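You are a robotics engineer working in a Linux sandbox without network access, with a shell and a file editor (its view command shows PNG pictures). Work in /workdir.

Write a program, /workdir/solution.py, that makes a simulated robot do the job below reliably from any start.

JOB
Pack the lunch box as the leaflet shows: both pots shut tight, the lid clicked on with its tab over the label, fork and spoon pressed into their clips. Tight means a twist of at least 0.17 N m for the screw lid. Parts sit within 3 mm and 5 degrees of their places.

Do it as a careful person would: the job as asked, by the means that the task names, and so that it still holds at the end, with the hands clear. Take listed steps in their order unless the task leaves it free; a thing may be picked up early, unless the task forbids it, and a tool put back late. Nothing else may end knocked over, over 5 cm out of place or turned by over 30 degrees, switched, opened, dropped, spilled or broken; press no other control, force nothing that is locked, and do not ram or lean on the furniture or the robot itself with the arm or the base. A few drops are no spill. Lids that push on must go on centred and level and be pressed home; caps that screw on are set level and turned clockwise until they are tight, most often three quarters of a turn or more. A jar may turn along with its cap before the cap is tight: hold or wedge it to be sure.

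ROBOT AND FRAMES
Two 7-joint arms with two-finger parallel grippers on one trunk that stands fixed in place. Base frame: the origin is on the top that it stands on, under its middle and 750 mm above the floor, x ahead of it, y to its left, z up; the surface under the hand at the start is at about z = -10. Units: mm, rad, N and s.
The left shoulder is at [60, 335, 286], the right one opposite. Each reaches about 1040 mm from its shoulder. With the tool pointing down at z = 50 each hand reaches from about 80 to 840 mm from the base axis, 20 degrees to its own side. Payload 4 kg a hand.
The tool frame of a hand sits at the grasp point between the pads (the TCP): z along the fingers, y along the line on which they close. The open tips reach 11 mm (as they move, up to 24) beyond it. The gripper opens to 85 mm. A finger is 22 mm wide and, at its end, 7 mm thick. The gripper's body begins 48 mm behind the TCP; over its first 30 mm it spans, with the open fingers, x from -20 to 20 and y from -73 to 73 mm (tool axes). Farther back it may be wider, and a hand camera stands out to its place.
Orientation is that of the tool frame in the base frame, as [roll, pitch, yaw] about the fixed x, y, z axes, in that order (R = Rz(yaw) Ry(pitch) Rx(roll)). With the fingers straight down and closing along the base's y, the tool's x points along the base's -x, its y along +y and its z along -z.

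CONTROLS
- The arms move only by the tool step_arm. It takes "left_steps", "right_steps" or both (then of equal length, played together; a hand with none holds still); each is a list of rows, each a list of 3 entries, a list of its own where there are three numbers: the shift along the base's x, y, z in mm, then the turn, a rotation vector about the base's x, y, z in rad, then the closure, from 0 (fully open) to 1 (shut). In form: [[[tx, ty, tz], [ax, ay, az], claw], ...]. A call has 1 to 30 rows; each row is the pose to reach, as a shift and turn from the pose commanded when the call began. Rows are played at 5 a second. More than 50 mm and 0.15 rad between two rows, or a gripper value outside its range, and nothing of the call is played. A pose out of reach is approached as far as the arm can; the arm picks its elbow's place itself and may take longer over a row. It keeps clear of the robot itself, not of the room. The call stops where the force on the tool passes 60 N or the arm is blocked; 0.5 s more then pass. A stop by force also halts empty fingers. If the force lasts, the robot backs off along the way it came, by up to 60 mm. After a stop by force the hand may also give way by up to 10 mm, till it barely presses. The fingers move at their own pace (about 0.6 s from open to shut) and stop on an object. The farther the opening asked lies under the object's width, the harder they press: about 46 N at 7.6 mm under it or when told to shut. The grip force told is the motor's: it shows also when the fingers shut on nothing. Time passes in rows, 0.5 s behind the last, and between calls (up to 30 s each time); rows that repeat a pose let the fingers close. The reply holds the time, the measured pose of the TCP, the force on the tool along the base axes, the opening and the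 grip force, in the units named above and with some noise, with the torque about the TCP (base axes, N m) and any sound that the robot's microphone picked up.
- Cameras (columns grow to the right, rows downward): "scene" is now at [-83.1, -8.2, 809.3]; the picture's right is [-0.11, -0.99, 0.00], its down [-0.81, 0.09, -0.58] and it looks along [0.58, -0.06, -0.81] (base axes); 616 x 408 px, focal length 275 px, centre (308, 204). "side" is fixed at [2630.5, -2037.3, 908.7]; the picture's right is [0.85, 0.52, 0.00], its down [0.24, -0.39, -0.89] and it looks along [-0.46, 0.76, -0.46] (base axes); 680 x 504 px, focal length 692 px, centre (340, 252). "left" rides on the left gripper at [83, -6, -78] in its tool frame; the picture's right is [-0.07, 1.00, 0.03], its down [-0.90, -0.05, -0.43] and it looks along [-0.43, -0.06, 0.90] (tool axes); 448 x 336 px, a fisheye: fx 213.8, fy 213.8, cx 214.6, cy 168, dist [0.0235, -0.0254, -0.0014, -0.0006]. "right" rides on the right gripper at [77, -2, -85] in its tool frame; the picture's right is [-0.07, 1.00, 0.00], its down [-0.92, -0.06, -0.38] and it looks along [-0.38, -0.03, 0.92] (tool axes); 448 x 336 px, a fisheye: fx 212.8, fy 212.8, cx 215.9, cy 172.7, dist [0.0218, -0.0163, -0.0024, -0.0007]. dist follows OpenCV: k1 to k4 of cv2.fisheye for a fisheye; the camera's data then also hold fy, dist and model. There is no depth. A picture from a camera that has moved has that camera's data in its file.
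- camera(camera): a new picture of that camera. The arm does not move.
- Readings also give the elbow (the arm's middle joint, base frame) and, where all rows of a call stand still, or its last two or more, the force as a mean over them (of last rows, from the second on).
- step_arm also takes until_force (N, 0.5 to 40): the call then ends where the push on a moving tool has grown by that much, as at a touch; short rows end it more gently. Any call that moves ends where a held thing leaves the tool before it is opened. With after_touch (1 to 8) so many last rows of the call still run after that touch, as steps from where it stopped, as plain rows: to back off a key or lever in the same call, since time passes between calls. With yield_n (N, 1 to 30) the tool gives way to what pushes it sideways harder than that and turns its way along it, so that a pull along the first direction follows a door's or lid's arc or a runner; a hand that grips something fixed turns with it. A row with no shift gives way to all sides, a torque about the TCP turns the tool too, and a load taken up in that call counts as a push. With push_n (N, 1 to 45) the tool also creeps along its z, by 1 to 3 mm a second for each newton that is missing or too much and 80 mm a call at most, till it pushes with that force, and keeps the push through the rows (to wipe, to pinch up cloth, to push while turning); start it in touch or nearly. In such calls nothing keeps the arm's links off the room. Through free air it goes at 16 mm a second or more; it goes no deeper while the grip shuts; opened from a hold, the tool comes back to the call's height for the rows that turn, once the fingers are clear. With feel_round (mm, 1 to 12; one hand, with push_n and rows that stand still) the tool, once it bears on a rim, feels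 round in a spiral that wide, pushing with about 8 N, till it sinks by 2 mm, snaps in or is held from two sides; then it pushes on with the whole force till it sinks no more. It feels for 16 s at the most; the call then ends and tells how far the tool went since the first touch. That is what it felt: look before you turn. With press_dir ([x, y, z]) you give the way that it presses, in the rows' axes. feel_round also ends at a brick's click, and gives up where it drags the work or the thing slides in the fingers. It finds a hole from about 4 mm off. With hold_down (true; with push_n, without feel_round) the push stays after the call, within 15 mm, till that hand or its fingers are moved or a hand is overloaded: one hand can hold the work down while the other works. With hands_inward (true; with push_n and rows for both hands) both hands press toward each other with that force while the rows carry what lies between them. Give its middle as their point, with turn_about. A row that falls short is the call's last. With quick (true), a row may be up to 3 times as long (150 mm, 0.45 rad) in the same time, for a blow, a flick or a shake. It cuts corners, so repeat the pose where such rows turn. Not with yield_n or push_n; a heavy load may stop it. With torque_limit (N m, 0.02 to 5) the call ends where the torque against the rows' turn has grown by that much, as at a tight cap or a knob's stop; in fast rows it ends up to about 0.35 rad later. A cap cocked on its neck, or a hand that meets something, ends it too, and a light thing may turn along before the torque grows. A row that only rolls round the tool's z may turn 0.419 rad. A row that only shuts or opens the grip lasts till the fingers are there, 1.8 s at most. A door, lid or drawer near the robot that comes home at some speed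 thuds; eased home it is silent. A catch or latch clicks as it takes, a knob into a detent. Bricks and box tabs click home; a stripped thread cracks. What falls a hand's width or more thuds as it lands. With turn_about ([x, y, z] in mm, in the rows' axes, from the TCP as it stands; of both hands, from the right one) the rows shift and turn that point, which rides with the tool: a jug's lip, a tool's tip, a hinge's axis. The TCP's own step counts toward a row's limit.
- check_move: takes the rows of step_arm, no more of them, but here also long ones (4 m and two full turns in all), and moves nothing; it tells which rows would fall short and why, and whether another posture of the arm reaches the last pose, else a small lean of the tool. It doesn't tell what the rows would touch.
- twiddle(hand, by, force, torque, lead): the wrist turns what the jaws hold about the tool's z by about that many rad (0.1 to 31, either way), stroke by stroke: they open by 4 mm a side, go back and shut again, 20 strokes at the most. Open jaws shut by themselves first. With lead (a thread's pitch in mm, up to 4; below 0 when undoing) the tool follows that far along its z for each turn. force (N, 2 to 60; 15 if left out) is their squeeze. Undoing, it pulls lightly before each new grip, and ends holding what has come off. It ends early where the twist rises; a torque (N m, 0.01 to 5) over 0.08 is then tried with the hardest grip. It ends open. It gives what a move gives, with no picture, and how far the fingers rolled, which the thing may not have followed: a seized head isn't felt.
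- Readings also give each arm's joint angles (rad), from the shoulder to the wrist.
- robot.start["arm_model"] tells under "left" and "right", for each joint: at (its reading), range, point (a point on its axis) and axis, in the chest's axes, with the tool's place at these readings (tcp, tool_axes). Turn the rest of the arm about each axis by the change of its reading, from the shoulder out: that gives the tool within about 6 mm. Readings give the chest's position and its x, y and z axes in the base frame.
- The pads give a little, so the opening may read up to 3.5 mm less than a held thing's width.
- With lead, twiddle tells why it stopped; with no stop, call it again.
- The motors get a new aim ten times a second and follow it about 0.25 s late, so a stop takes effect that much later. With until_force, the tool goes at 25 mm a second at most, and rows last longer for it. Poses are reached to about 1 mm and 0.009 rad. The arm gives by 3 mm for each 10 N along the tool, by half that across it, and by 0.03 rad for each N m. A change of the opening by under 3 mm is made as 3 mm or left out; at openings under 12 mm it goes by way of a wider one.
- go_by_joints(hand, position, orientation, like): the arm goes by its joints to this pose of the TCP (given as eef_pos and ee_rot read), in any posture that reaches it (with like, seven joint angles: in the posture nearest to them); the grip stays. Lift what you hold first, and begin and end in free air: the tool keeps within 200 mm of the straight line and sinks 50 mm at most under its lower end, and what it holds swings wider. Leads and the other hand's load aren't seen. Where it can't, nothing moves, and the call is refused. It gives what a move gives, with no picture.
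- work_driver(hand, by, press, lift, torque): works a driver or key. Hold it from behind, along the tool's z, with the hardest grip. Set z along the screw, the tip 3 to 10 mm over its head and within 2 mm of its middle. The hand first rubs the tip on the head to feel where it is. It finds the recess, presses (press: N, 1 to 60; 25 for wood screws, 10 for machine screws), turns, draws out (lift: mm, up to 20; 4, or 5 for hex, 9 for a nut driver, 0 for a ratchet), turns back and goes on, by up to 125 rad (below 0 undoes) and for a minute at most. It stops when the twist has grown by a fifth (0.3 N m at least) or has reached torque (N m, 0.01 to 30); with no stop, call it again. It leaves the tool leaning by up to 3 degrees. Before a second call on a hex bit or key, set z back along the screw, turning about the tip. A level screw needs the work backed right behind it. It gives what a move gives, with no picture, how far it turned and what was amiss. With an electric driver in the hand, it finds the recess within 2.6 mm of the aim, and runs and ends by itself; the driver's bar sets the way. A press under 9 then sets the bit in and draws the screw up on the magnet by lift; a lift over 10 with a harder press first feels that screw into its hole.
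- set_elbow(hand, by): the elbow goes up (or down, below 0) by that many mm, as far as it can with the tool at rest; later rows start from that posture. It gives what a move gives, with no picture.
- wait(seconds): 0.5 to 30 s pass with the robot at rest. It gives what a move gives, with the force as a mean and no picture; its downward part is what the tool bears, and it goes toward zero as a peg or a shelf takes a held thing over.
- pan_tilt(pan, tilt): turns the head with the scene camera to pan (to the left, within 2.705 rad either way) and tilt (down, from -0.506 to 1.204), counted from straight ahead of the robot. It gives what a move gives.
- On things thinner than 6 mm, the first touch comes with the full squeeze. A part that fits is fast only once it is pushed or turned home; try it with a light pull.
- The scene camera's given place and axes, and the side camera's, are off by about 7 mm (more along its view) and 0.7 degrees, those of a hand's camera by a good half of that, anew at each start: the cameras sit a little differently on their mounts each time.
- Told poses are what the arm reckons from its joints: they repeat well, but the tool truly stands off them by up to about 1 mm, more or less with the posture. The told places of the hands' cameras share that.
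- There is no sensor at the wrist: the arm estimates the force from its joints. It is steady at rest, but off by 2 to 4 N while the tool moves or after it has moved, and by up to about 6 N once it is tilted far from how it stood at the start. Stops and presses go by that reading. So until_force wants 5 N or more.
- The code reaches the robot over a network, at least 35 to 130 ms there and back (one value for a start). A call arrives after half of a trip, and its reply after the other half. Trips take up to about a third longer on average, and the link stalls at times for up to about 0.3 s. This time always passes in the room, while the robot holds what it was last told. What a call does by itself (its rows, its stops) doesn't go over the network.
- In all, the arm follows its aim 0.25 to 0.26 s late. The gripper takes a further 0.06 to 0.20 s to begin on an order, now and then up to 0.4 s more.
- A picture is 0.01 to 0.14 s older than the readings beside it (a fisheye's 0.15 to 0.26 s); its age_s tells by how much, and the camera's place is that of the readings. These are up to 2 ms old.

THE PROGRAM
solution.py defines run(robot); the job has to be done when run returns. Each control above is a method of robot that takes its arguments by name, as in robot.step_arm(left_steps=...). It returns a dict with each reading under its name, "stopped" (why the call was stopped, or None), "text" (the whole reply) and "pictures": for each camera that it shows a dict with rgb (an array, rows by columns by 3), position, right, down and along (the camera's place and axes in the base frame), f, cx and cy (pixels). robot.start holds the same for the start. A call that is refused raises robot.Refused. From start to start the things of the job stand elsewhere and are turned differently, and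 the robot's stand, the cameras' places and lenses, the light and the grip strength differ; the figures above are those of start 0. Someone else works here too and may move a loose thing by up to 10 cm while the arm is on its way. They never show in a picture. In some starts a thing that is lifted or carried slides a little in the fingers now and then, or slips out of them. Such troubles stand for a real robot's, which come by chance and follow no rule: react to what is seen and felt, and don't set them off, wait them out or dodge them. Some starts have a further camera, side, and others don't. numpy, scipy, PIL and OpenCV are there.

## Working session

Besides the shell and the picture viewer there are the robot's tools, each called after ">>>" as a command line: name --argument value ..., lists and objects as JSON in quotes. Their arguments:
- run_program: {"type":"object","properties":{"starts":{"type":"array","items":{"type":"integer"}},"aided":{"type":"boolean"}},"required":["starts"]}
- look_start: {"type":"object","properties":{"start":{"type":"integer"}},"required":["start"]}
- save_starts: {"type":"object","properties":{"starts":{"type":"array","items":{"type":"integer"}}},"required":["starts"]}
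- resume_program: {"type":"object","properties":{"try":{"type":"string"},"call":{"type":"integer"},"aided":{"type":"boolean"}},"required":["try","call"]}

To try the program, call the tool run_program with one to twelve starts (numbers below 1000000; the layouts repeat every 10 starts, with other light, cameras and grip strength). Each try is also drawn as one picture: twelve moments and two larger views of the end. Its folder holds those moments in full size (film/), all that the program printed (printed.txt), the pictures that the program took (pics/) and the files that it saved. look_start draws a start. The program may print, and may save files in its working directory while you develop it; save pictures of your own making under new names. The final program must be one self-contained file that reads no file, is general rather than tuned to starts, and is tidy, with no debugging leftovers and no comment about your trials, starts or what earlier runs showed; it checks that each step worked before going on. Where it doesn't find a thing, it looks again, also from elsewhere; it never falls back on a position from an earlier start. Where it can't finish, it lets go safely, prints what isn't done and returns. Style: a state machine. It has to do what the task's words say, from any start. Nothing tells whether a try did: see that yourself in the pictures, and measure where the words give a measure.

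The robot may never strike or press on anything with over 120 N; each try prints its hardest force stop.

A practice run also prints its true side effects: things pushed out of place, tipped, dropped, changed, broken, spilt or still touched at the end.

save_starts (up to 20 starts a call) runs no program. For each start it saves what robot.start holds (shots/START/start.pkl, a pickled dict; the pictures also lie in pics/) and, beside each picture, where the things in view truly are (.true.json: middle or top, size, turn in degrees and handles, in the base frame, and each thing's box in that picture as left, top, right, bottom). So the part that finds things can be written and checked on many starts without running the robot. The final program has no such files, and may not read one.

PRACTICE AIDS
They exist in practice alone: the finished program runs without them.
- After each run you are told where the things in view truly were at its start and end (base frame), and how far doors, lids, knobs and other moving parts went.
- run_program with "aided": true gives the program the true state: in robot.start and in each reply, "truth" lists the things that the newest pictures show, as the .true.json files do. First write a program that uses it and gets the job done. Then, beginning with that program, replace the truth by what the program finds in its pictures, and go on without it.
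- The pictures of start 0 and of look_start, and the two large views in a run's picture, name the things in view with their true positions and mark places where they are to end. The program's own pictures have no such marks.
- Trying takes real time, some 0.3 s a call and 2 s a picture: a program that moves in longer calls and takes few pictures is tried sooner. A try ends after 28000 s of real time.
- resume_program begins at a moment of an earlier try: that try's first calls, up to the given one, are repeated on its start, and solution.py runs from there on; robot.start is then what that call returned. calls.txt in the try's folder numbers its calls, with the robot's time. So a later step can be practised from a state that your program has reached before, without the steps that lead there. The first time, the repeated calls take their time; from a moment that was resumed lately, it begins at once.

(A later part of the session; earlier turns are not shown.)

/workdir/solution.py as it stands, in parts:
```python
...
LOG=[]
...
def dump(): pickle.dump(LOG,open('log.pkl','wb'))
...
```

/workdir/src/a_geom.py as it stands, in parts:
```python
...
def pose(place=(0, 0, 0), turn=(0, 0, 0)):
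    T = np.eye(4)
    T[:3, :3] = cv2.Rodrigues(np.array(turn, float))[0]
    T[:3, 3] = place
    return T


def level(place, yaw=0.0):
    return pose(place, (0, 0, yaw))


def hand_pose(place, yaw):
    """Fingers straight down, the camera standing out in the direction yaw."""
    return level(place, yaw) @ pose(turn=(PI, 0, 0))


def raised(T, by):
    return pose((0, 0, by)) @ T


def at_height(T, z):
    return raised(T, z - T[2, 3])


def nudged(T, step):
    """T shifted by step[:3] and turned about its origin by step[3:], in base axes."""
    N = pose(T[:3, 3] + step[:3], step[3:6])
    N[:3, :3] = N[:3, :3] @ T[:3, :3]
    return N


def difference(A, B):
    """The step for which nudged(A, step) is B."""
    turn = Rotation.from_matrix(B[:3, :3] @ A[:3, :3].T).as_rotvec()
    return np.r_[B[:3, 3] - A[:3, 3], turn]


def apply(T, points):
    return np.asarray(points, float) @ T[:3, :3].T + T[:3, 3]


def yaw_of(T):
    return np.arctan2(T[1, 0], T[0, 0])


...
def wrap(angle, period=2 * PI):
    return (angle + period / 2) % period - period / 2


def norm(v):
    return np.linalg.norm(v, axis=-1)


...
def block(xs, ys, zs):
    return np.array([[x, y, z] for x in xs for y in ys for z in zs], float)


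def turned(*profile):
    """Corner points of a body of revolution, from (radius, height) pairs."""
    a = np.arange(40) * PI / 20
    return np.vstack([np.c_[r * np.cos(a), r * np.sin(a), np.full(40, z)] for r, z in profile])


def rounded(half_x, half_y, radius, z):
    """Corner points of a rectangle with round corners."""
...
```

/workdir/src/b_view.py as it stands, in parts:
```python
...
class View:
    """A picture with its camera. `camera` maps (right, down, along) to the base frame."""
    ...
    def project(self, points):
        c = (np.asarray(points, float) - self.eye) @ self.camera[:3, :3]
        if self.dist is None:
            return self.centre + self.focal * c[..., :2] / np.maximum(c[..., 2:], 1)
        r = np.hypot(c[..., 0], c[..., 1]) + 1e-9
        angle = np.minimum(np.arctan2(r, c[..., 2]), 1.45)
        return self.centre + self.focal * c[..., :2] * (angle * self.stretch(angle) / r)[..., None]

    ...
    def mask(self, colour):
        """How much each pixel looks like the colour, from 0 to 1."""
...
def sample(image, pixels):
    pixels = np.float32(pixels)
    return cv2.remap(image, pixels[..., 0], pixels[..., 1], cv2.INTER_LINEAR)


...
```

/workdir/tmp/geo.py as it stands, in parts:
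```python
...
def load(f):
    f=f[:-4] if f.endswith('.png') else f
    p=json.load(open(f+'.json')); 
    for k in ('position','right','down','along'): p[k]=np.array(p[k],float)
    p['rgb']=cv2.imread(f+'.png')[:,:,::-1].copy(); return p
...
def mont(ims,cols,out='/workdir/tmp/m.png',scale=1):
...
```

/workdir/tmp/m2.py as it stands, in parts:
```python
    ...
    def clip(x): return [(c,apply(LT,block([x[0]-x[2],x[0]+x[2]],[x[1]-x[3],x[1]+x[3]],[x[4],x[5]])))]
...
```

View /workdir/tmp/m.png

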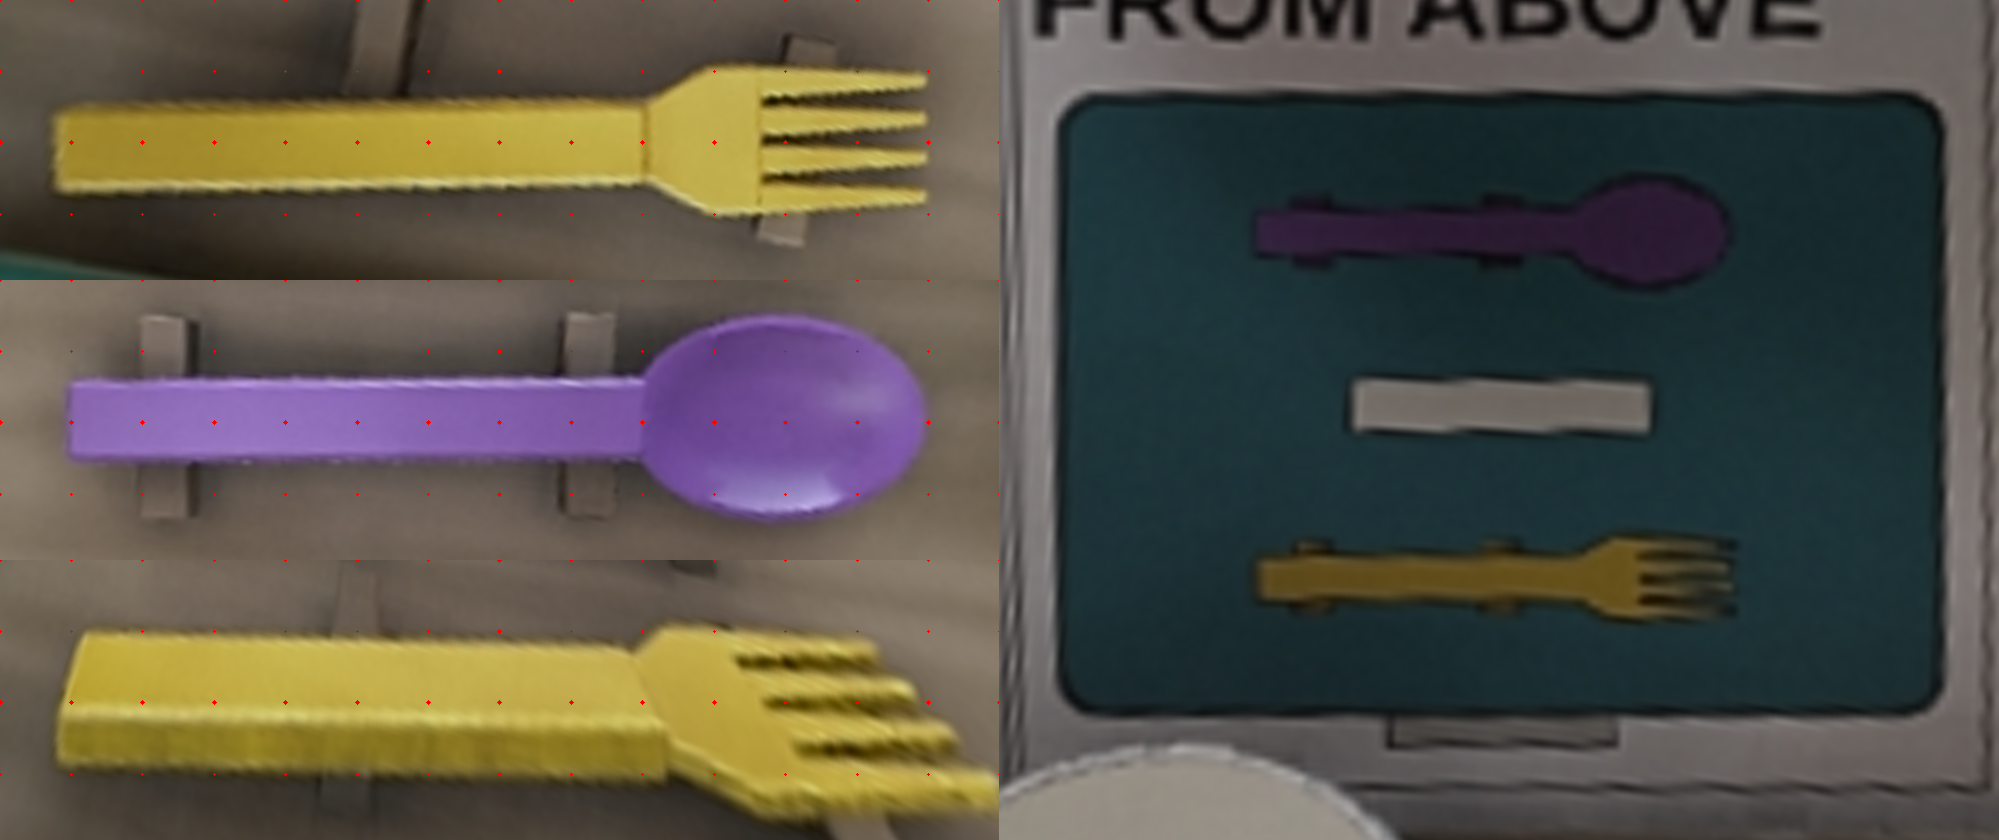

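```bash
cd /workdir/src; cat > c_kinds.py <<'EOF'


# ---------------------------------------------------------------------------
# The parts of the set, as coloured convex bodies at scale 1; the scale is measured.
# Each origin lies on the part's underside. The box's x points to the right of
# someone who faces the label.
# ---------------------------------------------------------------------------

def prism(half_x, half_y, radius, *heights):
    return np.vstack([rounded(half_x, half_y, radius, z) for z in heights])


def ellipse(middle, half_x, half_y, z):
    return turned((1, z)) * (half_x, half_y, 1) + (middle, 0, 0)


RIM = 52.5
POT = turned((20.5, 0), (22.5, 24), (21.5, 35))
CAP = turned((24, 0), (24, 11.4))
HANDLE = block((-38, 43), (-5.5, 5.5), (0, 8))
SHAPES = {
    "box": [("teal", prism(107.5, 74.3, 8, 0, RIM))],
    "long divider": [("yellow", block((-104.5, 104.5), (-1.4, 1.4), (0, 38)))],
    "short divider": [("green", block((-71.5, 71.5), (-1.4, 1.4), (0, 38)))],
    "raisin pot": [("orange", POT), ("dark", turned((19.5, 35)))],
    "dip pot": [("white", POT)],
    "screw lid": [("red", CAP)],
    "snap lid": [("blue", CAP)],
    "baking cup": [("pink", turned((21, 0), (26.5, 21)))],
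    "quiche": [("crust", turned((18, 0), (24, 23), (22, 25.5)))],
    "clementine": [("orange", turned(*[(24.5 * np.sin(a), 19.5 * (1 - np.cos(a)))
                                      for a in np.linspace(0.2, PI - 0.2, 11)]))],
    "ice pack": [("ice", prism(25.5, 25.5, 5, 0, 24.5))],
    "box lid": [("teal", prism(111.3, 77.7, 10, 0, 11)),
                ("white", block((-37.6, 37.6), (-6.4, 6.4), (12, 27.5)))]
    + [(colour, block((x - 4.2, x + 4.2), (y - 9, y + 9), (12, 22)))
       for colour, y in (("yellow", -44), ("purple", 44)) for x in (-47.3, 0)],
    "fork": [("yellow", HANDLE),
             ("yellow", np.vstack([block((43,), (-5.5, 5.5), (5, 8)),
                                   block((52,), (-10.4, 10.4), (5, 8)),
                                   block((82,), (-9, 9), (6, 8))]))],
    "spoon": [("purple", HANDLE),
              ("purple", np.vstack([ellipse(61.5, 19.7, 14.1, 8), ellipse(61.5, 13, 9, 3)]))],
}


def placed(kind, T, scale):
    return [(colour, apply(T, corners * scale)) for colour, corners in SHAPES[kind]]


def search(shape, views, ground, middle, span, yaws, count=3, cell=2.5):
    """The best (score, level pose) at which the shape's colours show, about a middle."""
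    radius = max(norm(corners[:, :2]).max() for _, corners in shape)
    half, n = int((radius + 12) / cell), int(span / cell)
    axis = np.arange(-n - half, n + half + 1) * cell
    xs, ys = np.meshgrid(middle[0] + axis, middle[1] + axis)
    layers = []
    for colour in dict(shape):
        bodies = [corners for c, corners in shape if c == colour]
        heights = np.vstack(bodies)[:, 2]
        z = ground + 0.3 * heights.min() + 0.7 * heights.max()
        total, seen = 0, 0.02
        for view in views:
            pixels = view.project(np.dstack([xs, ys, np.full_like(xs, z)]))
            clear = sample(view.clear, pixels)
            total, seen = total + clear * sample(view.mask(colour), pixels), seen + clear
        layers.append((np.float32(total / seen), bodies))
    scores = []
    for yaw in yaws:
        score = 0
        for layer, bodies in layers:
            inside = np.zeros((2 * half + 1,) * 2, np.uint8)
            for corners in bodies:
                flat = apply(level((0, 0, 0), yaw), corners)[:, :2] / cell + half
                cv2.fillConvexPoly(inside, cv2.convexHull(np.int32(np.round(flat * 8))), 1, shift=3)
            away = cv2.distanceTransform(1 - inside, cv2.DIST_L2, 3) * cell
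            ring = (away > 4) & (away < 11)
            pattern = np.float32(inside / inside.sum() - ring / ring.sum())
            score = score + cv2.matchTemplate(layer, pattern, cv2.TM_CCORR) / len(layers)
        scores.append(score)
    best, which, found = np.max(scores, 0), np.argmax(scores, 0), []
    for _ in range(count):
        row, column = np.unravel_index(best.argmax(), best.shape)
        place = (middle[0] + (column - n) * cell, middle[1] + (row - n) * cell, ground)
        found.append((float(best[row, column]), level(place, yaws[which[row, column]])))
        cv2.circle(best, (int(column), int(row)), int(1.2 * radius / cell), -1, -1)
    return found
EOF
cat > e_hand.py <<'EOF'


# ---------------------------------------------------------------------------
# The arms
# ---------------------------------------------------------------------------

class Trouble(Exception):
    """A step did not go as it should."""


class Link:
    """The robot, with its newest readings."""

    def __init__(self, robot):
        self.robot, self.readings = robot, dict(robot.start)

    def call(self, control, **arguments):
        try:
            reply = getattr(self.robot, control)(**arguments)
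        except self.robot.Refused as refusal:
            raise Trouble(f"{control} was refused: {refusal}")
        self.readings.update(reply)
        return reply


def tip_reach(gap):
    """How far the finger tips lie beyond the TCP at this opening."""
    return np.sqrt(57.5 ** 2 - (gap / 2 - 5.5) ** 2) - 33.0


class Hand:
    OPEN = 85.0

    def __init__(self, link, side):
        self.link, self.side = link, side
        self.sign = 1 if side == "left" else -1
        joints = np.array(link.readings["arm_model"][side]["point"], float)
        self.shoulder = np.r_[joints[0, :2], joints[1, 2]] + link.readings["chest position"]
        self.length = norm(joints[3] - joints[1]) + norm(joints[5] - joints[3])
        self.wrist = norm(link.readings["arm_model"][side]["tcp"] - joints[5])
        self.asked = min(self.gap, self.OPEN)
        self.mount_error, self.gain = np.eye(4), np.ones(3)

    def read(self, name):
        return np.array(self.link.readings[f"{self.side}_{name}"], float)

    @property
    def tcp(self):
        return pose(self.read("eef_pos"), Rotation.from_euler("xyz", self.read("ee_rot")).as_rotvec())

    @property
    def gap(self):
        return float(self.read("finger_gap"))

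    def spare_reach(self, T):
        return self.length - norm(T[:3, 3] - self.wrist * T[:3, 2] - self.shoulder)

    def bearing(self, place):
        return np.arctan2(place[1] - self.shoulder[1], place[0] - self.shoulder[0])

    def winding(self, T):
        """About how far the last joint stands from its middle at this pose, anticlockwise."""
        return wrap(yaw_of(T) - self.bearing(T[:3, 3]))

    def path(self, goals, pace):
        poses, now = [], self.tcp
        wound = -self.sign * self.read("joint angles")[6]
        wound += wrap(self.winding(now) - wound)
        for goal in goals:
            spin = self.winding(goal) - wound + self.bearing(goal[:3, 3]) - self.bearing(now[:3, 3])
            if abs(wrap(spin)) < 0.2:
                spin = wrap(spin)
            step = difference(nudged(now, np.r_[0, 0, 0, 0, 0, spin]), goal)
            lean = level((0, 0, 0), -spin)[:3, :3] @ step[3:]
            rows = max(norm(step[:3]) / pace, (abs(spin) + norm(lean)) / 0.145)
            speeds = np.r_[0.4, np.ones(int(np.ceil(rows - 0.8))), 0.4]
            for t in np.cumsum(speeds) / speeds.sum():
                poses.append(nudged(nudged(now, t * np.r_[step[:3], lean]), np.r_[0, 0, 0, 0, 0, t * spin]))
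            now, wound = goal, self.winding(goal)
        return poses

    def rows(self, steps, **options):
        claw = float(np.clip(1 - self.asked / self.OPEN, 0, 1))
        rows = [[list(map(float, s[:3])), list(map(float, s[3:])), claw] for s in steps]
        return self.link.call("step_arm", **{f"{self.side}_steps": rows}, **options)

    def go(self, *goals, gap=None, pace=45):
        """Through free air along these poses."""
        self.asked = self.asked if gap is None else gap
        poses, origin = self.path(goals, pace), self.tcp
        for first in range(0, len(poses), 21):
            part = poses[first:first + 21]
            reply = self.rows([difference(origin, T) for T in part])
            if reply["stopped"]:
                raise Trouble(f"the {self.side} arm was stopped: {reply['stopped']}")
            origin = part[-1]
        miss = difference(self.tcp, goals[-1])
        if norm(miss[:3]) > 15 or norm(miss[3:]) > 0.08:
            raise Trouble(f"the {self.side} arm fell short by {norm(miss[:3]):.0f} mm")

    def look(self):
        picture = self.link.call("camera", camera=self.side)["pictures"][self.side]
        return View(picture, self.mount_error, self.gain)
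EOF
cd ../tmp; cat > t1.py <<'EOF'
from dev import *
for i in range(20):
    s=pickle.load(open(f'../shots/{i}/start.pkl','rb'))
    T=json.load(open(f'../shots/{i}/pics/000_scene.true.json'))['things']
    lid=[t for t in T if t['name']=='lunch box lid'][0];cup=[t for t in T if t['name']=='baking cup'][0]
    sc=lid['size'][0]/223
    bx=apply(level(cup['centre'],np.radians(cup['yaw'])),np.array([-169.5,45.1,0])*sc)
    V=[View(s['pictures']['scene'])];t0=time.time()
    fmt=lambda r:[(round(a,2),int(T[0,3]),int(T[1,3]),int(np.degrees(yaw_of(T)))) for a,T in r]
    print(i,bx[:2].round(),cup['yaw'],fmt(search(SHAPES['box'],V,4,(450,0),600,np.arange(0,PI,.1),2,5)),lid['centre'][:2],lid['yaw'],fmt(search(SHAPES['box lid'],V,4,(450,0),600,np.arange(0,2*PI,.1),2,4)),round(time.time()-t0,1))
EOF
python3 t1.py
```

```text
0 [ 484. -130.] 94.0 [(0.67, 435, -350, 91), (0.56, 480, -85, 5)] [460.0, -374.0] -86.0 [(0.41, 454, -360, -84), (0.15, 422, -184, -73)] 0.3
1 [434. -64.] 126.0 [(0.7, 530, -290, 108), (0.54, 400, -40, 34)] [546.0, -304.0] -69.0 [(0.48, 554, -300, -67), (0.15, 858, 428, 22)] 0.3
2 [ 465. -114.] 95.0 [(0.74, 445, -375, 85), (0.6, 460, -125, 97)] [450.0, -381.0] -94.0 [(0.39, 466, -392, 85), (0.17, 510, -124, -84)] 0.3
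3 [474. -62.] 93.0 [(0.6, 465, -15, 0), (0.46, 440, -370, 177)] [436.0, -345.0] -91.0 [(0.44, 438, -340, -90), (0.19, -82, -232, -90)] 0.3
4 [470. -85.] 98.0 [(0.64, 430, -320, 91), (0.56, 450, -55, 5)] [453.0, -332.0] -87.0 [(0.41, 446, -332, -84), (0.17, -114, 92, 85)] 0.3
5 [447.   3.] 98.0 [(0.75, 400, -260, 97), (0.63, 440, 10, 97)] [439.0, -279.0] -80.0 [(0.43, 422, -272, -79), (0.17, 458, 12, 97)] 0.3
6 [437. -54.] 127.0 [(0.72, 535, -260, 131), (0.53, 410, -20, 34)] [564.0, -274.0] 133.0 [(0.38, 562, -272, 131), (0.14, 222, 220, -4)] 0.3
7 [465. -34.] 96.0 [(0.67, 415, -275, 85), (0.58, 445, -35, 97)] [446.0, -287.0] 86.0 [(0.38, 442, -288, 85), (0.21, -110, 88, -90)] 0.3
8 [451. -13.] 98.0 [(0.61, 440, -265, 91), (0.58, 470, 20, 5)] [437.0, -263.0] -86.0 [(0.46, 462, -272, -84), (0.16, 486, 16, -170)] 0.3
9 [437. -55.] 78.0 [(0.75, 350, -280, 68), (0.58, 435, -55, 80)] [343.0, -280.0] -112.0 [(0.42, 366, -288, 68), (0.17, 458, -56, -102)] 0.3
10 [ 484. -130.] 94.0 [(0.69, 430, -330, 91), (0.56, 485, -105, 91)] [460.0, -374.0] -86.0 [(0.38, 450, -344, -84), (0.17, 282, 128, 126)] 0.3
11 [434. -64.] 126.0 [(0.71, 545, -280, 108), (0.54, 420, -25, 34)] [546.0, -304.0] -69.0 [(0.38, 570, -296, -67), (0.16, 474, -600, 126)] 0.3
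12 [ 465. -114.] 95.0 [(0.76, 435, -365, 85), (0.58, 485, -115, 91)] [450.0, -381.0] -94.0 [(0.48, 454, -380, -96), (0.2, -98, -68, 80)] 0.3
13 [474. -62.] 93.0 [(0.7, 425, -330, 91), (0.57, 480, -20, 5)] [436.0, -345.0] -91.0 [(0.39, 450, -340, -90), (0.15, 502, -24, -176)] 0.3
14 [470. -85.] 98.0 [(0.69, 430, -305, 91), (0.56, 465, -40, 5)] [453.0, -332.0] -87.0 [(0.43, 450, -316, -84), (0.16, 90, 332, 68)] 0.3
15 [447.   3.] 98.0 [(0.69, 425, -280, 97), (0.58, 425, -10, 97)] [439.0, -279.0] -80.0 [(0.41, 446, -292, -79), (0.16, 486, -4, 97)] 0.3
16 [437. -54.] 127.0 [(0.63, 555, -265, 131), (0.53, 415, -30, 34)] [564.0, -274.0] 133.0 [(0.43, 582, -276, 131), (0.17, 450, -476, 108)] 0.3
17 [465. -34.] 96.0 [(0.72, 415, -275, 85), (0.57, 440, -40, 97)] [445.0, -287.0] 86.0 [(0.42, 434, -288, 85), (0.17, -122, 256, -90)] 0.3
18 [451. -13.] 98.0 [(0.6, 425, -260, 91), (0.57, 445, 25, 11)] [437.0, -263.0] -86.0 [(0.43, 446, -268, -84), (0.21, -114, -80, 97)] 0.3
19 [437. -55.] 78.0 [(0.79, 345, -275, 68), (0.63, 460, -60, 80)] [343.0, -280.0] -112.0 [(0.52, 358, -284, -113), (0.17, 450, -56, -102)] 0.3
```

```bash
cd /workdir/src; python3 - <<'EOF'
s=open('c_kinds.py').read()
old=s[s.index("        z = ground + 0.3"):s.index("        layers.append")]
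new='''        levels = ground + heights.min() + np.ptp(heights) * np.array([0.25, 0.85])
        total, seen = 0, 0.02
        for view in views:
            low, high = (view.project(np.dstack([xs, ys, np.full_like(xs, z)])) for z in levels)
            clear = sample(view.clear, low) * sample(view.clear, high)
            mask = np.minimum(sample(view.mask(colour), low), sample(view.mask(colour), high))
            total, seen = total + clear * mask, seen + clear
'''
open('c_kinds.py','w').write(s.replace(old,new))
EOF
cd ../tmp; python3 t1.py | cut -c1-75
cd ..; cat > build.sh <<'EOF'
#!/bin/bash
# build.sh [experiment file]
cat /workdir/src/[a-z]_*.py $1 > /workdir/solution.py && python3 -m py_compile /workdir/solution.py; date
EOF
chmod +x build.sh; mkdir -p exp; cat > exp/collect.py <<'EOF'

import pickle
def run(robot):
    link=Link(robot);L=Hand(link,'left');R=Hand(link,'right');LOG=[]
    T=robot.start['truth']
    lid=[t for t in T if t['name']=='lunch box lid'][0];cup=[t for t in T if t['name']=='baking cup'][0]
    sc=lid['size'][0]/223;a=np.radians(cup['yaw'])
    bx=apply(level(cup['centre'],a),np.array([-169.5,45.1,0])*sc);bx[2]=lid['foot_top_z'][0]
    B=level(bx,a)
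    def shot(h,tag):
        o=robot.camera(camera=h.side)
        LOG.append(dict(tag=tag,side=h.side,pic=o['pictures'][h.side],tcp=h.tcp,gap=h.gap,q=h.read('joint angles')))
    def go(h,*G,**k):
        try: h.go(*G,**k)
        except Trouble as e: print('TROUBLE',e)
        d=difference(h.tcp,G[-1])
        ERR.append(d)
    ERR=[]
    for h,o in((L,R),(R,L)):
        go(o,at_height(o.tcp,320),hand_pose([300,o.sign*560,320],yaw_of(o.tcp)))
        p=apply(B,[h.sign*150,-10,240]);p2=apply(B,[0,0,115])
        for r in (-2.4,-.8,.8,2.4):
            go(h,hand_pose(p,h.bearing(p)+h.sign*r));shot(h,'high')
        for r in (2.4,.8,-.8,-2.4):
            go(h,hand_pose(p2,h.bearing(p2)+h.sign*r));shot(h,'low')
        for x,y,z in((h.sign*90,120,270),(0,110,250)):
            go(h,hand_pose(apply(B,[x,y,z]),a-PI/2)@pose(turn=(0,-.6,0)));shot(h,'leaf')
        G=hand_pose(apply(B,[0,-10,70]),a-PI/2)
        go(h,raised(G,80),G)
        for g in (85,50,12):
            h.asked=g;h.rows([np.zeros(6)]);shot(h,'finger')
        h.asked=85
        for t in T:
            c=np.array(t['centre']);c[2]=t['foot_top_z'][1]
            if (apply(inverse(B),c)[0]>60)!=(h is L): continue
            yaw=a-PI/2
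            if t['size'][0]>100:
                yaw=min((np.radians(t['yaw'])+k*PI for k in(0,1)),key=lambda y:abs(wrap(y-h.bearing(c))))
            G=hand_pose(c,yaw)@pose((-30,0,0));G[2,3]=bx[2]+(100 if t['size'][0]>200 else 75)
            go(h,at_height(h.tcp,100),at_height(G,100),G);shot(h,t['name'])
    print(np.std(ERR,0),np.abs(ERR).max(0))
    pickle.dump(dict(truth=T,box=B,scale=sc,log=LOG),open('log.pkl','wb'))
EOF
./build.sh exp/collect.py
```

```text
0 [ 484. -130.] 94.0 [(0.68, 475, -120, 97), (0.57, 440, -350, 91)] [460.0,
1 [434. -64.] 126.0 [(0.7, 440, -65, 126), (0.57, 530, -285, 114)] [546.0, 
2 [ 465. -114.] 95.0 [(0.72, 480, -120, 97), (0.59, 450, -380, 85)] [450.0,
3 [474. -62.] 93.0 [(0.65, 420, -330, 91), (0.53, 455, -15, 0)] [436.0, -34
4 [470. -85.] 98.0 [(0.57, 455, -90, 97), (0.56, 430, -320, 91)] [453.0, -3
5 [447.   3.] 98.0 [(0.7, 425, 10, 97), (0.6, 405, -265, 97)] [439.0, -279.
6 [437. -54.] 127.0 [(0.72, 440, -50, 126), (0.55, 535, -260, 131)] [564.0,
7 [465. -34.] 96.0 [(0.61, 455, -35, 97), (0.57, 420, -275, 85)] [446.0, -2
8 [451. -13.] 98.0 [(0.64, 440, -265, 91), (0.54, 460, -20, 97)] [437.0, -2
9 [437. -55.] 78.0 [(0.66, 355, -280, 68), (0.61, 465, -60, 74)] [343.0, -2
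10 [ 484. -130.] 94.0 [(0.73, 470, -105, 97), (0.55, 435, -335, 91)] [460.0
11 [434. -64.] 126.0 [(0.71, 450, -55, 126), (0.51, 540, -280, 114)] [546.0
12 [ 465. -114.] 95.0 [(0.63, 440, -365, 85), (0.63, 480, -115, 91)] [450.0
13 [474. -62.] 93.0 [(0.61, 430, -330, 91), (0.55, 470, -60, 91)] [436.0, -
14 [470. -85.] 98.0 [(0.61, 460, -75, 97), (0.59, 430, -310, 91)] [453.0, -
15 [447.   3.] 98.0 [(0.62, 460, -5, 97), (0.57, 425, -280, 97)] [439.0, -2
16 [437. -54.] 127.0 [(0.7, 455, -50, 126), (0.51, 560, -275, 131)] [564.0,
17 [465. -34.] 96.0 [(0.68, 415, -275, 85), (0.62, 455, -35, 97)] [445.0, -
18 [451. -13.] 98.0 [(0.66, 430, -260, 91), (0.53, 445, -15, 97)] [437.0, -
19 [437. -55.] 78.0 [(0.68, 445, -60, 80), (0.65, 345, -275, 68)] [343.0, -
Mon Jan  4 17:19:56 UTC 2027
```

>>> run_program --starts '[11,12]' --aided true

```text
start 11: the program ran to its end; ended at 132 s after 91 calls; force stops 0; side effects: none; picture: runs/004_start11/film.png
truly, at the start (base frame, mm): long divider middle [314.0, -135.0, 26.0], turned -54.0 degrees; short divider middle [583.0, -63.0, 26.0], turned -68.0 degrees; short divider middle [479.0, 80.0, 26.0], turned -54.0 degrees; dip pot middle [161.0, 144.0, 25.0], turned 31.0 degrees; raisin pot middle [184.0, 85.0, 25.0], turned 28.0 degrees; baking cup middle [370.0, 102.0, 18.0], turned 126.0 degrees; mini quiche middle [227.0, 186.0, 20.0], turned 112.0 degrees; baking cup middle [320.0, 171.0, 18.0], turned 126.0 degrees; mini quiche middle [270.0, 228.0, 20.0], turned 17.0 degrees; clementine middle [245.0, -6.0, 26.0], turned 142.0 degrees; ice pack middle [393.0, 197.0, 19.0], turned 163.0 degrees; snap lid middle [246.0, 125.0, 13.0], turned -72.0 degrees; screw lid middle [292.0, 52.0,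 13.0], turned 145.0 degrees; lunch box lid middle [546.0, -304.0, 21.0], turned -69.0 degrees; lunch fork middle [640.0, -204.0, 18.0], turned 122.0 degrees; lunch spoon middle [687.0, -196.0, 18.0], turned 126.0 degrees
truly, at the end (base frame, mm): long divider middle [314.0, -135.0, 26.0], turned -54.0 degrees; short divider middle [583.0, -63.0, 26.0], turned -68.0 degrees; short divider middle [479.0, 80.0, 26.0], turned -54.0 degrees; dip pot middle [161.0, 144.0, 25.0], turned 31.0 degrees; raisin pot middle [199.0, 58.0, 25.0], turned 28.0 degrees; baking cup middle [370.0, 102.0, 18.0], turned 126.0 degrees; mini quiche middle [227.0, 186.0, 20.0], turned 112.0 degrees; baking cup middle [320.0, 171.0, 18.0], turned 126.0 degrees; mini quiche middle [270.0, 228.0, 20.0], turned 17.0 degrees; clementine middle [245.0, -6.0, 26.0], turned 142.0 degrees; ice pack middle [393.0, 197.0, 19.0], turned 163.0 degrees; snap lid middle [246.0, 125.0, 13.0], turned -72.0 degrees; screw lid middle [292.0, 52.0, 13.0], turned 145.0 degrees; lunch box lid middle [546.0, -304.0, 21.0], turned -69.0 degrees; lunch fork middle [640.0, -204.0, 18.0], turned 122.0 degrees; lunch spoon middle [687.0, -196.0, 18.0], turned 126.0 degrees
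TROUBLE the right arm was stopped: stopped in row 13 (right hand): the arm was blocked (upper arm on something outside); the commanded pose is now the measured one
[1.93756327 1.94310665 0.9984488  0.00509042 0.00280282 0.00309917] [1.22000000e+01 1.22000000e+01 5.60000000e+00 2.65924586e-02
 7.77500537e-03 6.70900954e-03]

start 12: the program ran to its end; ended at 134 s after 92 calls; force stops 0; side effects: none; picture: runs/004_start12/film.png
truly, at the start (base frame, mm): long divider middle [341.0, -109.0, 22.0], turned -71.0 degrees; short divider middle [592.0, -179.0, 22.0], turned 114.0 degrees; short divider middle [578.0, -9.0, 22.0], turned 118.0 degrees; dip pot middle [311.0, 111.0, 21.0], turned -128.0 degrees; raisin pot middle [321.0, 51.0, 21.0], turned -65.0 degrees; baking cup middle [496.0, 61.0, 14.0], turned 95.0 degrees; mini quiche middle [566.0, 134.0, 16.0], turned 3.0 degrees; baking cup middle [488.0, 145.0, 14.0], turned 95.0 degrees; mini quiche middle [302.0, 204.0, 16.0], turned -97.0 degrees; clementine middle [458.0, 246.0, 23.0], turned -159.0 degrees; ice pack middle [392.0, 232.0, 16.0], turned -60.0 degrees; snap lid middle [401.0, 39.0, 9.0], turned 89.0 degrees; screw lid middle [399.0, 124.0, 9.0], turned 136.0 degrees; lunch box lid middle [450.0, -381.0, 18.0], turned -94.0 degrees; lunch fork middle [569.0, -360.0, 14.0], turned -85.0 degrees; lunch spoon middle [609.0, -347.0, 15.0], turned 84.0 degrees
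truly, at the end (base frame, mm): long divider middle [341.0, -109.0, 22.0], turned -71.0 degrees; short divider middle [592.0, -179.0, 22.0], turned 114.0 degrees; short divider middle [578.0, -9.0, 22.0], turned 118.0 degrees; dip pot middle [311.0, 111.0, 21.0], turned -128.0 degrees; raisin pot middle [321.0, 51.0, 21.0], turned -65.0 degrees; baking cup middle [496.0, 61.0, 14.0], turned 95.0 degrees; mini quiche middle [566.0, 134.0, 16.0], turned 3.0 degrees; baking cup middle [488.0, 145.0, 14.0], turned 95.0 degrees; mini quiche middle [302.0, 204.0, 16.0], turned -97.0 degrees; clementine middle [458.0, 246.0, 23.0], turned -159.0 degrees; ice pack middle [392.0, 232.0, 16.0], turned -60.0 degrees; snap lid middle [401.0, 39.0, 9.0], turned 89.0 degrees; screw lid middle [399.0, 124.0, 9.0], turned 136.0 degrees; lunch box lid middle [431.0, -358.0, 18.0], turned -95.0 degrees; lunch fork middle [569.0, -360.0, 14.0], turned -85.0 degrees; lunch spoon middle [609.0, -347.0, 15.0], turned 84.0 degrees
[0.42288778 0.44434295 0.39823831 0.00277943 0.00318976 0.00367157] [1.05742159 1.36784425 0.9        0.00674451 0.00759623 0.00900716]
```

```bash
cd /workdir; head -12 runs/004_start11/calls.txt; grep -n -i "stop\|block" runs/004_start11/calls.txt; cd tmp; python3 -c "
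from dev import *
D=pickle.load(open('../runs/004_start11/log.pkl','rb'))
for l in D['log'][:26]: print(l['side'],l['tag'],l['tcp'][:3,3],l['q'],l['gap'])
mont([cv2.imread(f)[:,:,::-1] for f in sorted(glob.glob('../runs/004_start11/film/*'))[0:8:2]],2,scale=0.9)
"
```

```text
1 4.7 s step_arm
2 6.4 s step_arm
3 6.4 s camera
4 9.6 s step_arm
5 9.6 s camera
6 12.8 s step_arm
7 12.8 s camera
8 16.0 s step_arm
9 16.0 s camera
10 17.9 s step_arm
11 17.9 s camera
12 21.0 s step_arm
left high [353.7  62.9 246.7] [ 0.2   0.36 -0.72  1.72  0.26  1.16  2.15] 85.2
left high [354.3  63.7 247.2] [ 0.44  0.3  -0.38  1.73  0.12  1.14  0.68] 85.2
left high [353.7  63.5 247.1] [ 0.66  0.27 -0.1   1.74  0.03  1.13 -0.83] 85.2
left high [354.1  63.6 246.7] [ 0.87  0.27  0.17  1.75 -0.06  1.13 -2.34] 85.2
left low [434.3 -64.2 121.9] [ 0.89  0.73  0.14  1.42 -0.1   1.01 -2.32] 85.2
left low [433.9 -63.3 122.5] [ 0.66  0.74 -0.26  1.41  0.2   1.02 -0.95] 85.2
left low [434.  -63.8 122.5] [ 0.46  0.83 -0.66  1.4   0.54  1.09  0.4 ] 85.2
left low [433.8 -64.3 121.2] [ 0.32  0.97 -1.02  1.39  0.84  1.25  1.8 ] 85.2
left leaf [284.  -61.4 277.2] [ 0.45  0.47 -0.34  1.55 -0.45  1.29 -1.23] 85.2
left leaf [ 344.7 -128.8  256.6] [ 0.53  0.69 -0.31  1.24 -0.41  1.36 -1.29] 85.2
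left finger [442.8 -58.   77.4] [ 0.77  0.79 -0.04  1.45  0.03  0.9  -1.44] 85.2
left finger [442.8 -58.   77.4] [ 0.77  0.79 -0.04  1.45  0.03  0.9  -1.44] 50.4
left finger [442.8 -58.   77.3] [ 0.77  0.79 -0.04  1.45  0.03  0.9  -1.44] 12.3
left short divider [460.9 104.1  82.3] [ 0.2   0.69 -0.47  1.76  0.41  0.79  0.07] 85.2
left dip pot [136.6 127.1  82.1] [ 1.06  0.29 -0.18  2.53  0.18  0.33 -2.03] 85.2
left raisin pot [159.5  67.5  81. ] [ 1.07  0.38 -0.17  2.35  0.16  0.43 -2.01] 85.2
left baking cup [345.6  84.5  82.5] [ 0.56  0.52 -0.19  2.04  0.15  0.6  -1.49] 85.2
left mini quiche [203.  168.3  82.5] [ 0.54  0.31 -0.36  2.53  0.33  0.34 -1.83] 85.2
left baking cup [295.3 153.2  81.5] [ 0.37  0.42 -0.34  2.3   0.31  0.46 -1.59] 85.2
left mini quiche [246.  210.3  81.9] [ 0.27  0.32 -0.36  2.51  0.33  0.36 -1.56] 85.2
left clementine [220.3 -23.9  82.3] [ 0.88  0.56 -0.37  2.    0.33  0.63 -2.08] 85.2
left ice pack [369.2 180.2  82. ] [ 0.15  0.49 -0.39  2.15  0.35  0.55 -1.44] 85.2
left snap lid [221.4 107.1  81.8] [ 0.66  0.39 -0.36  2.36  0.33  0.43 -1.93] 85.2
left screw lid [268.3  34.2  82. ] [ 0.67  0.52 -0.38  2.09  0.34  0.59 -1.92] 85.2
right high [ 530.7 -178.8  246.3] [-0.26  0.72 -1.08  1.39  0.63  1.4   1.9 ] 85.2
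right high [ 530.1 -179.9  247.8] [-0.09  0.58 -0.67  1.39  0.36  1.3   0.51] 85.2
```

View /workdir/tmp/m.png

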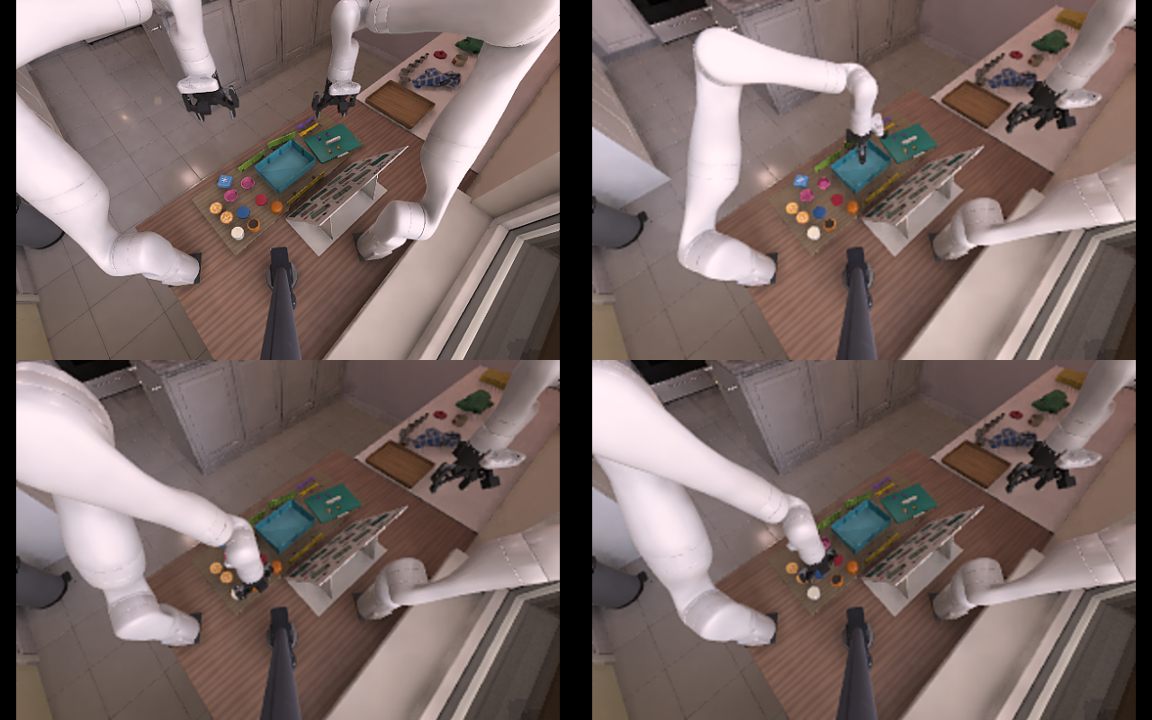

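```bash
cd /workdir; python3 - <<'EOF'
s=open('exp/collect.py').read()
s=s.replace("go(o,at_height(o.tcp,320),hand_pose([300,o.sign*560,320],yaw_of(o.tcp)))","pk=apply(B,[o.sign*300,-120,300]);go(o,at_height(o.tcp,300),hand_pose(pk,o.bearing(pk)));print(o.side,o.read('joint angles'),o.read('elbow'))")
s=s.replace("    ERR=[]\n","    ERR=[]\n    for h in (L,R):\n        q=h.read('joint angles');r=link.call('set_elbow',hand=h.side,by=150);print(q,h.read('joint angles'),r['time'],r['text'][-150:] if h is R else '')\n")
open('exp/collect.py','w').write(s)
EOF
./build.sh exp/collect.py
```

```text
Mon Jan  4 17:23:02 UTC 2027
```

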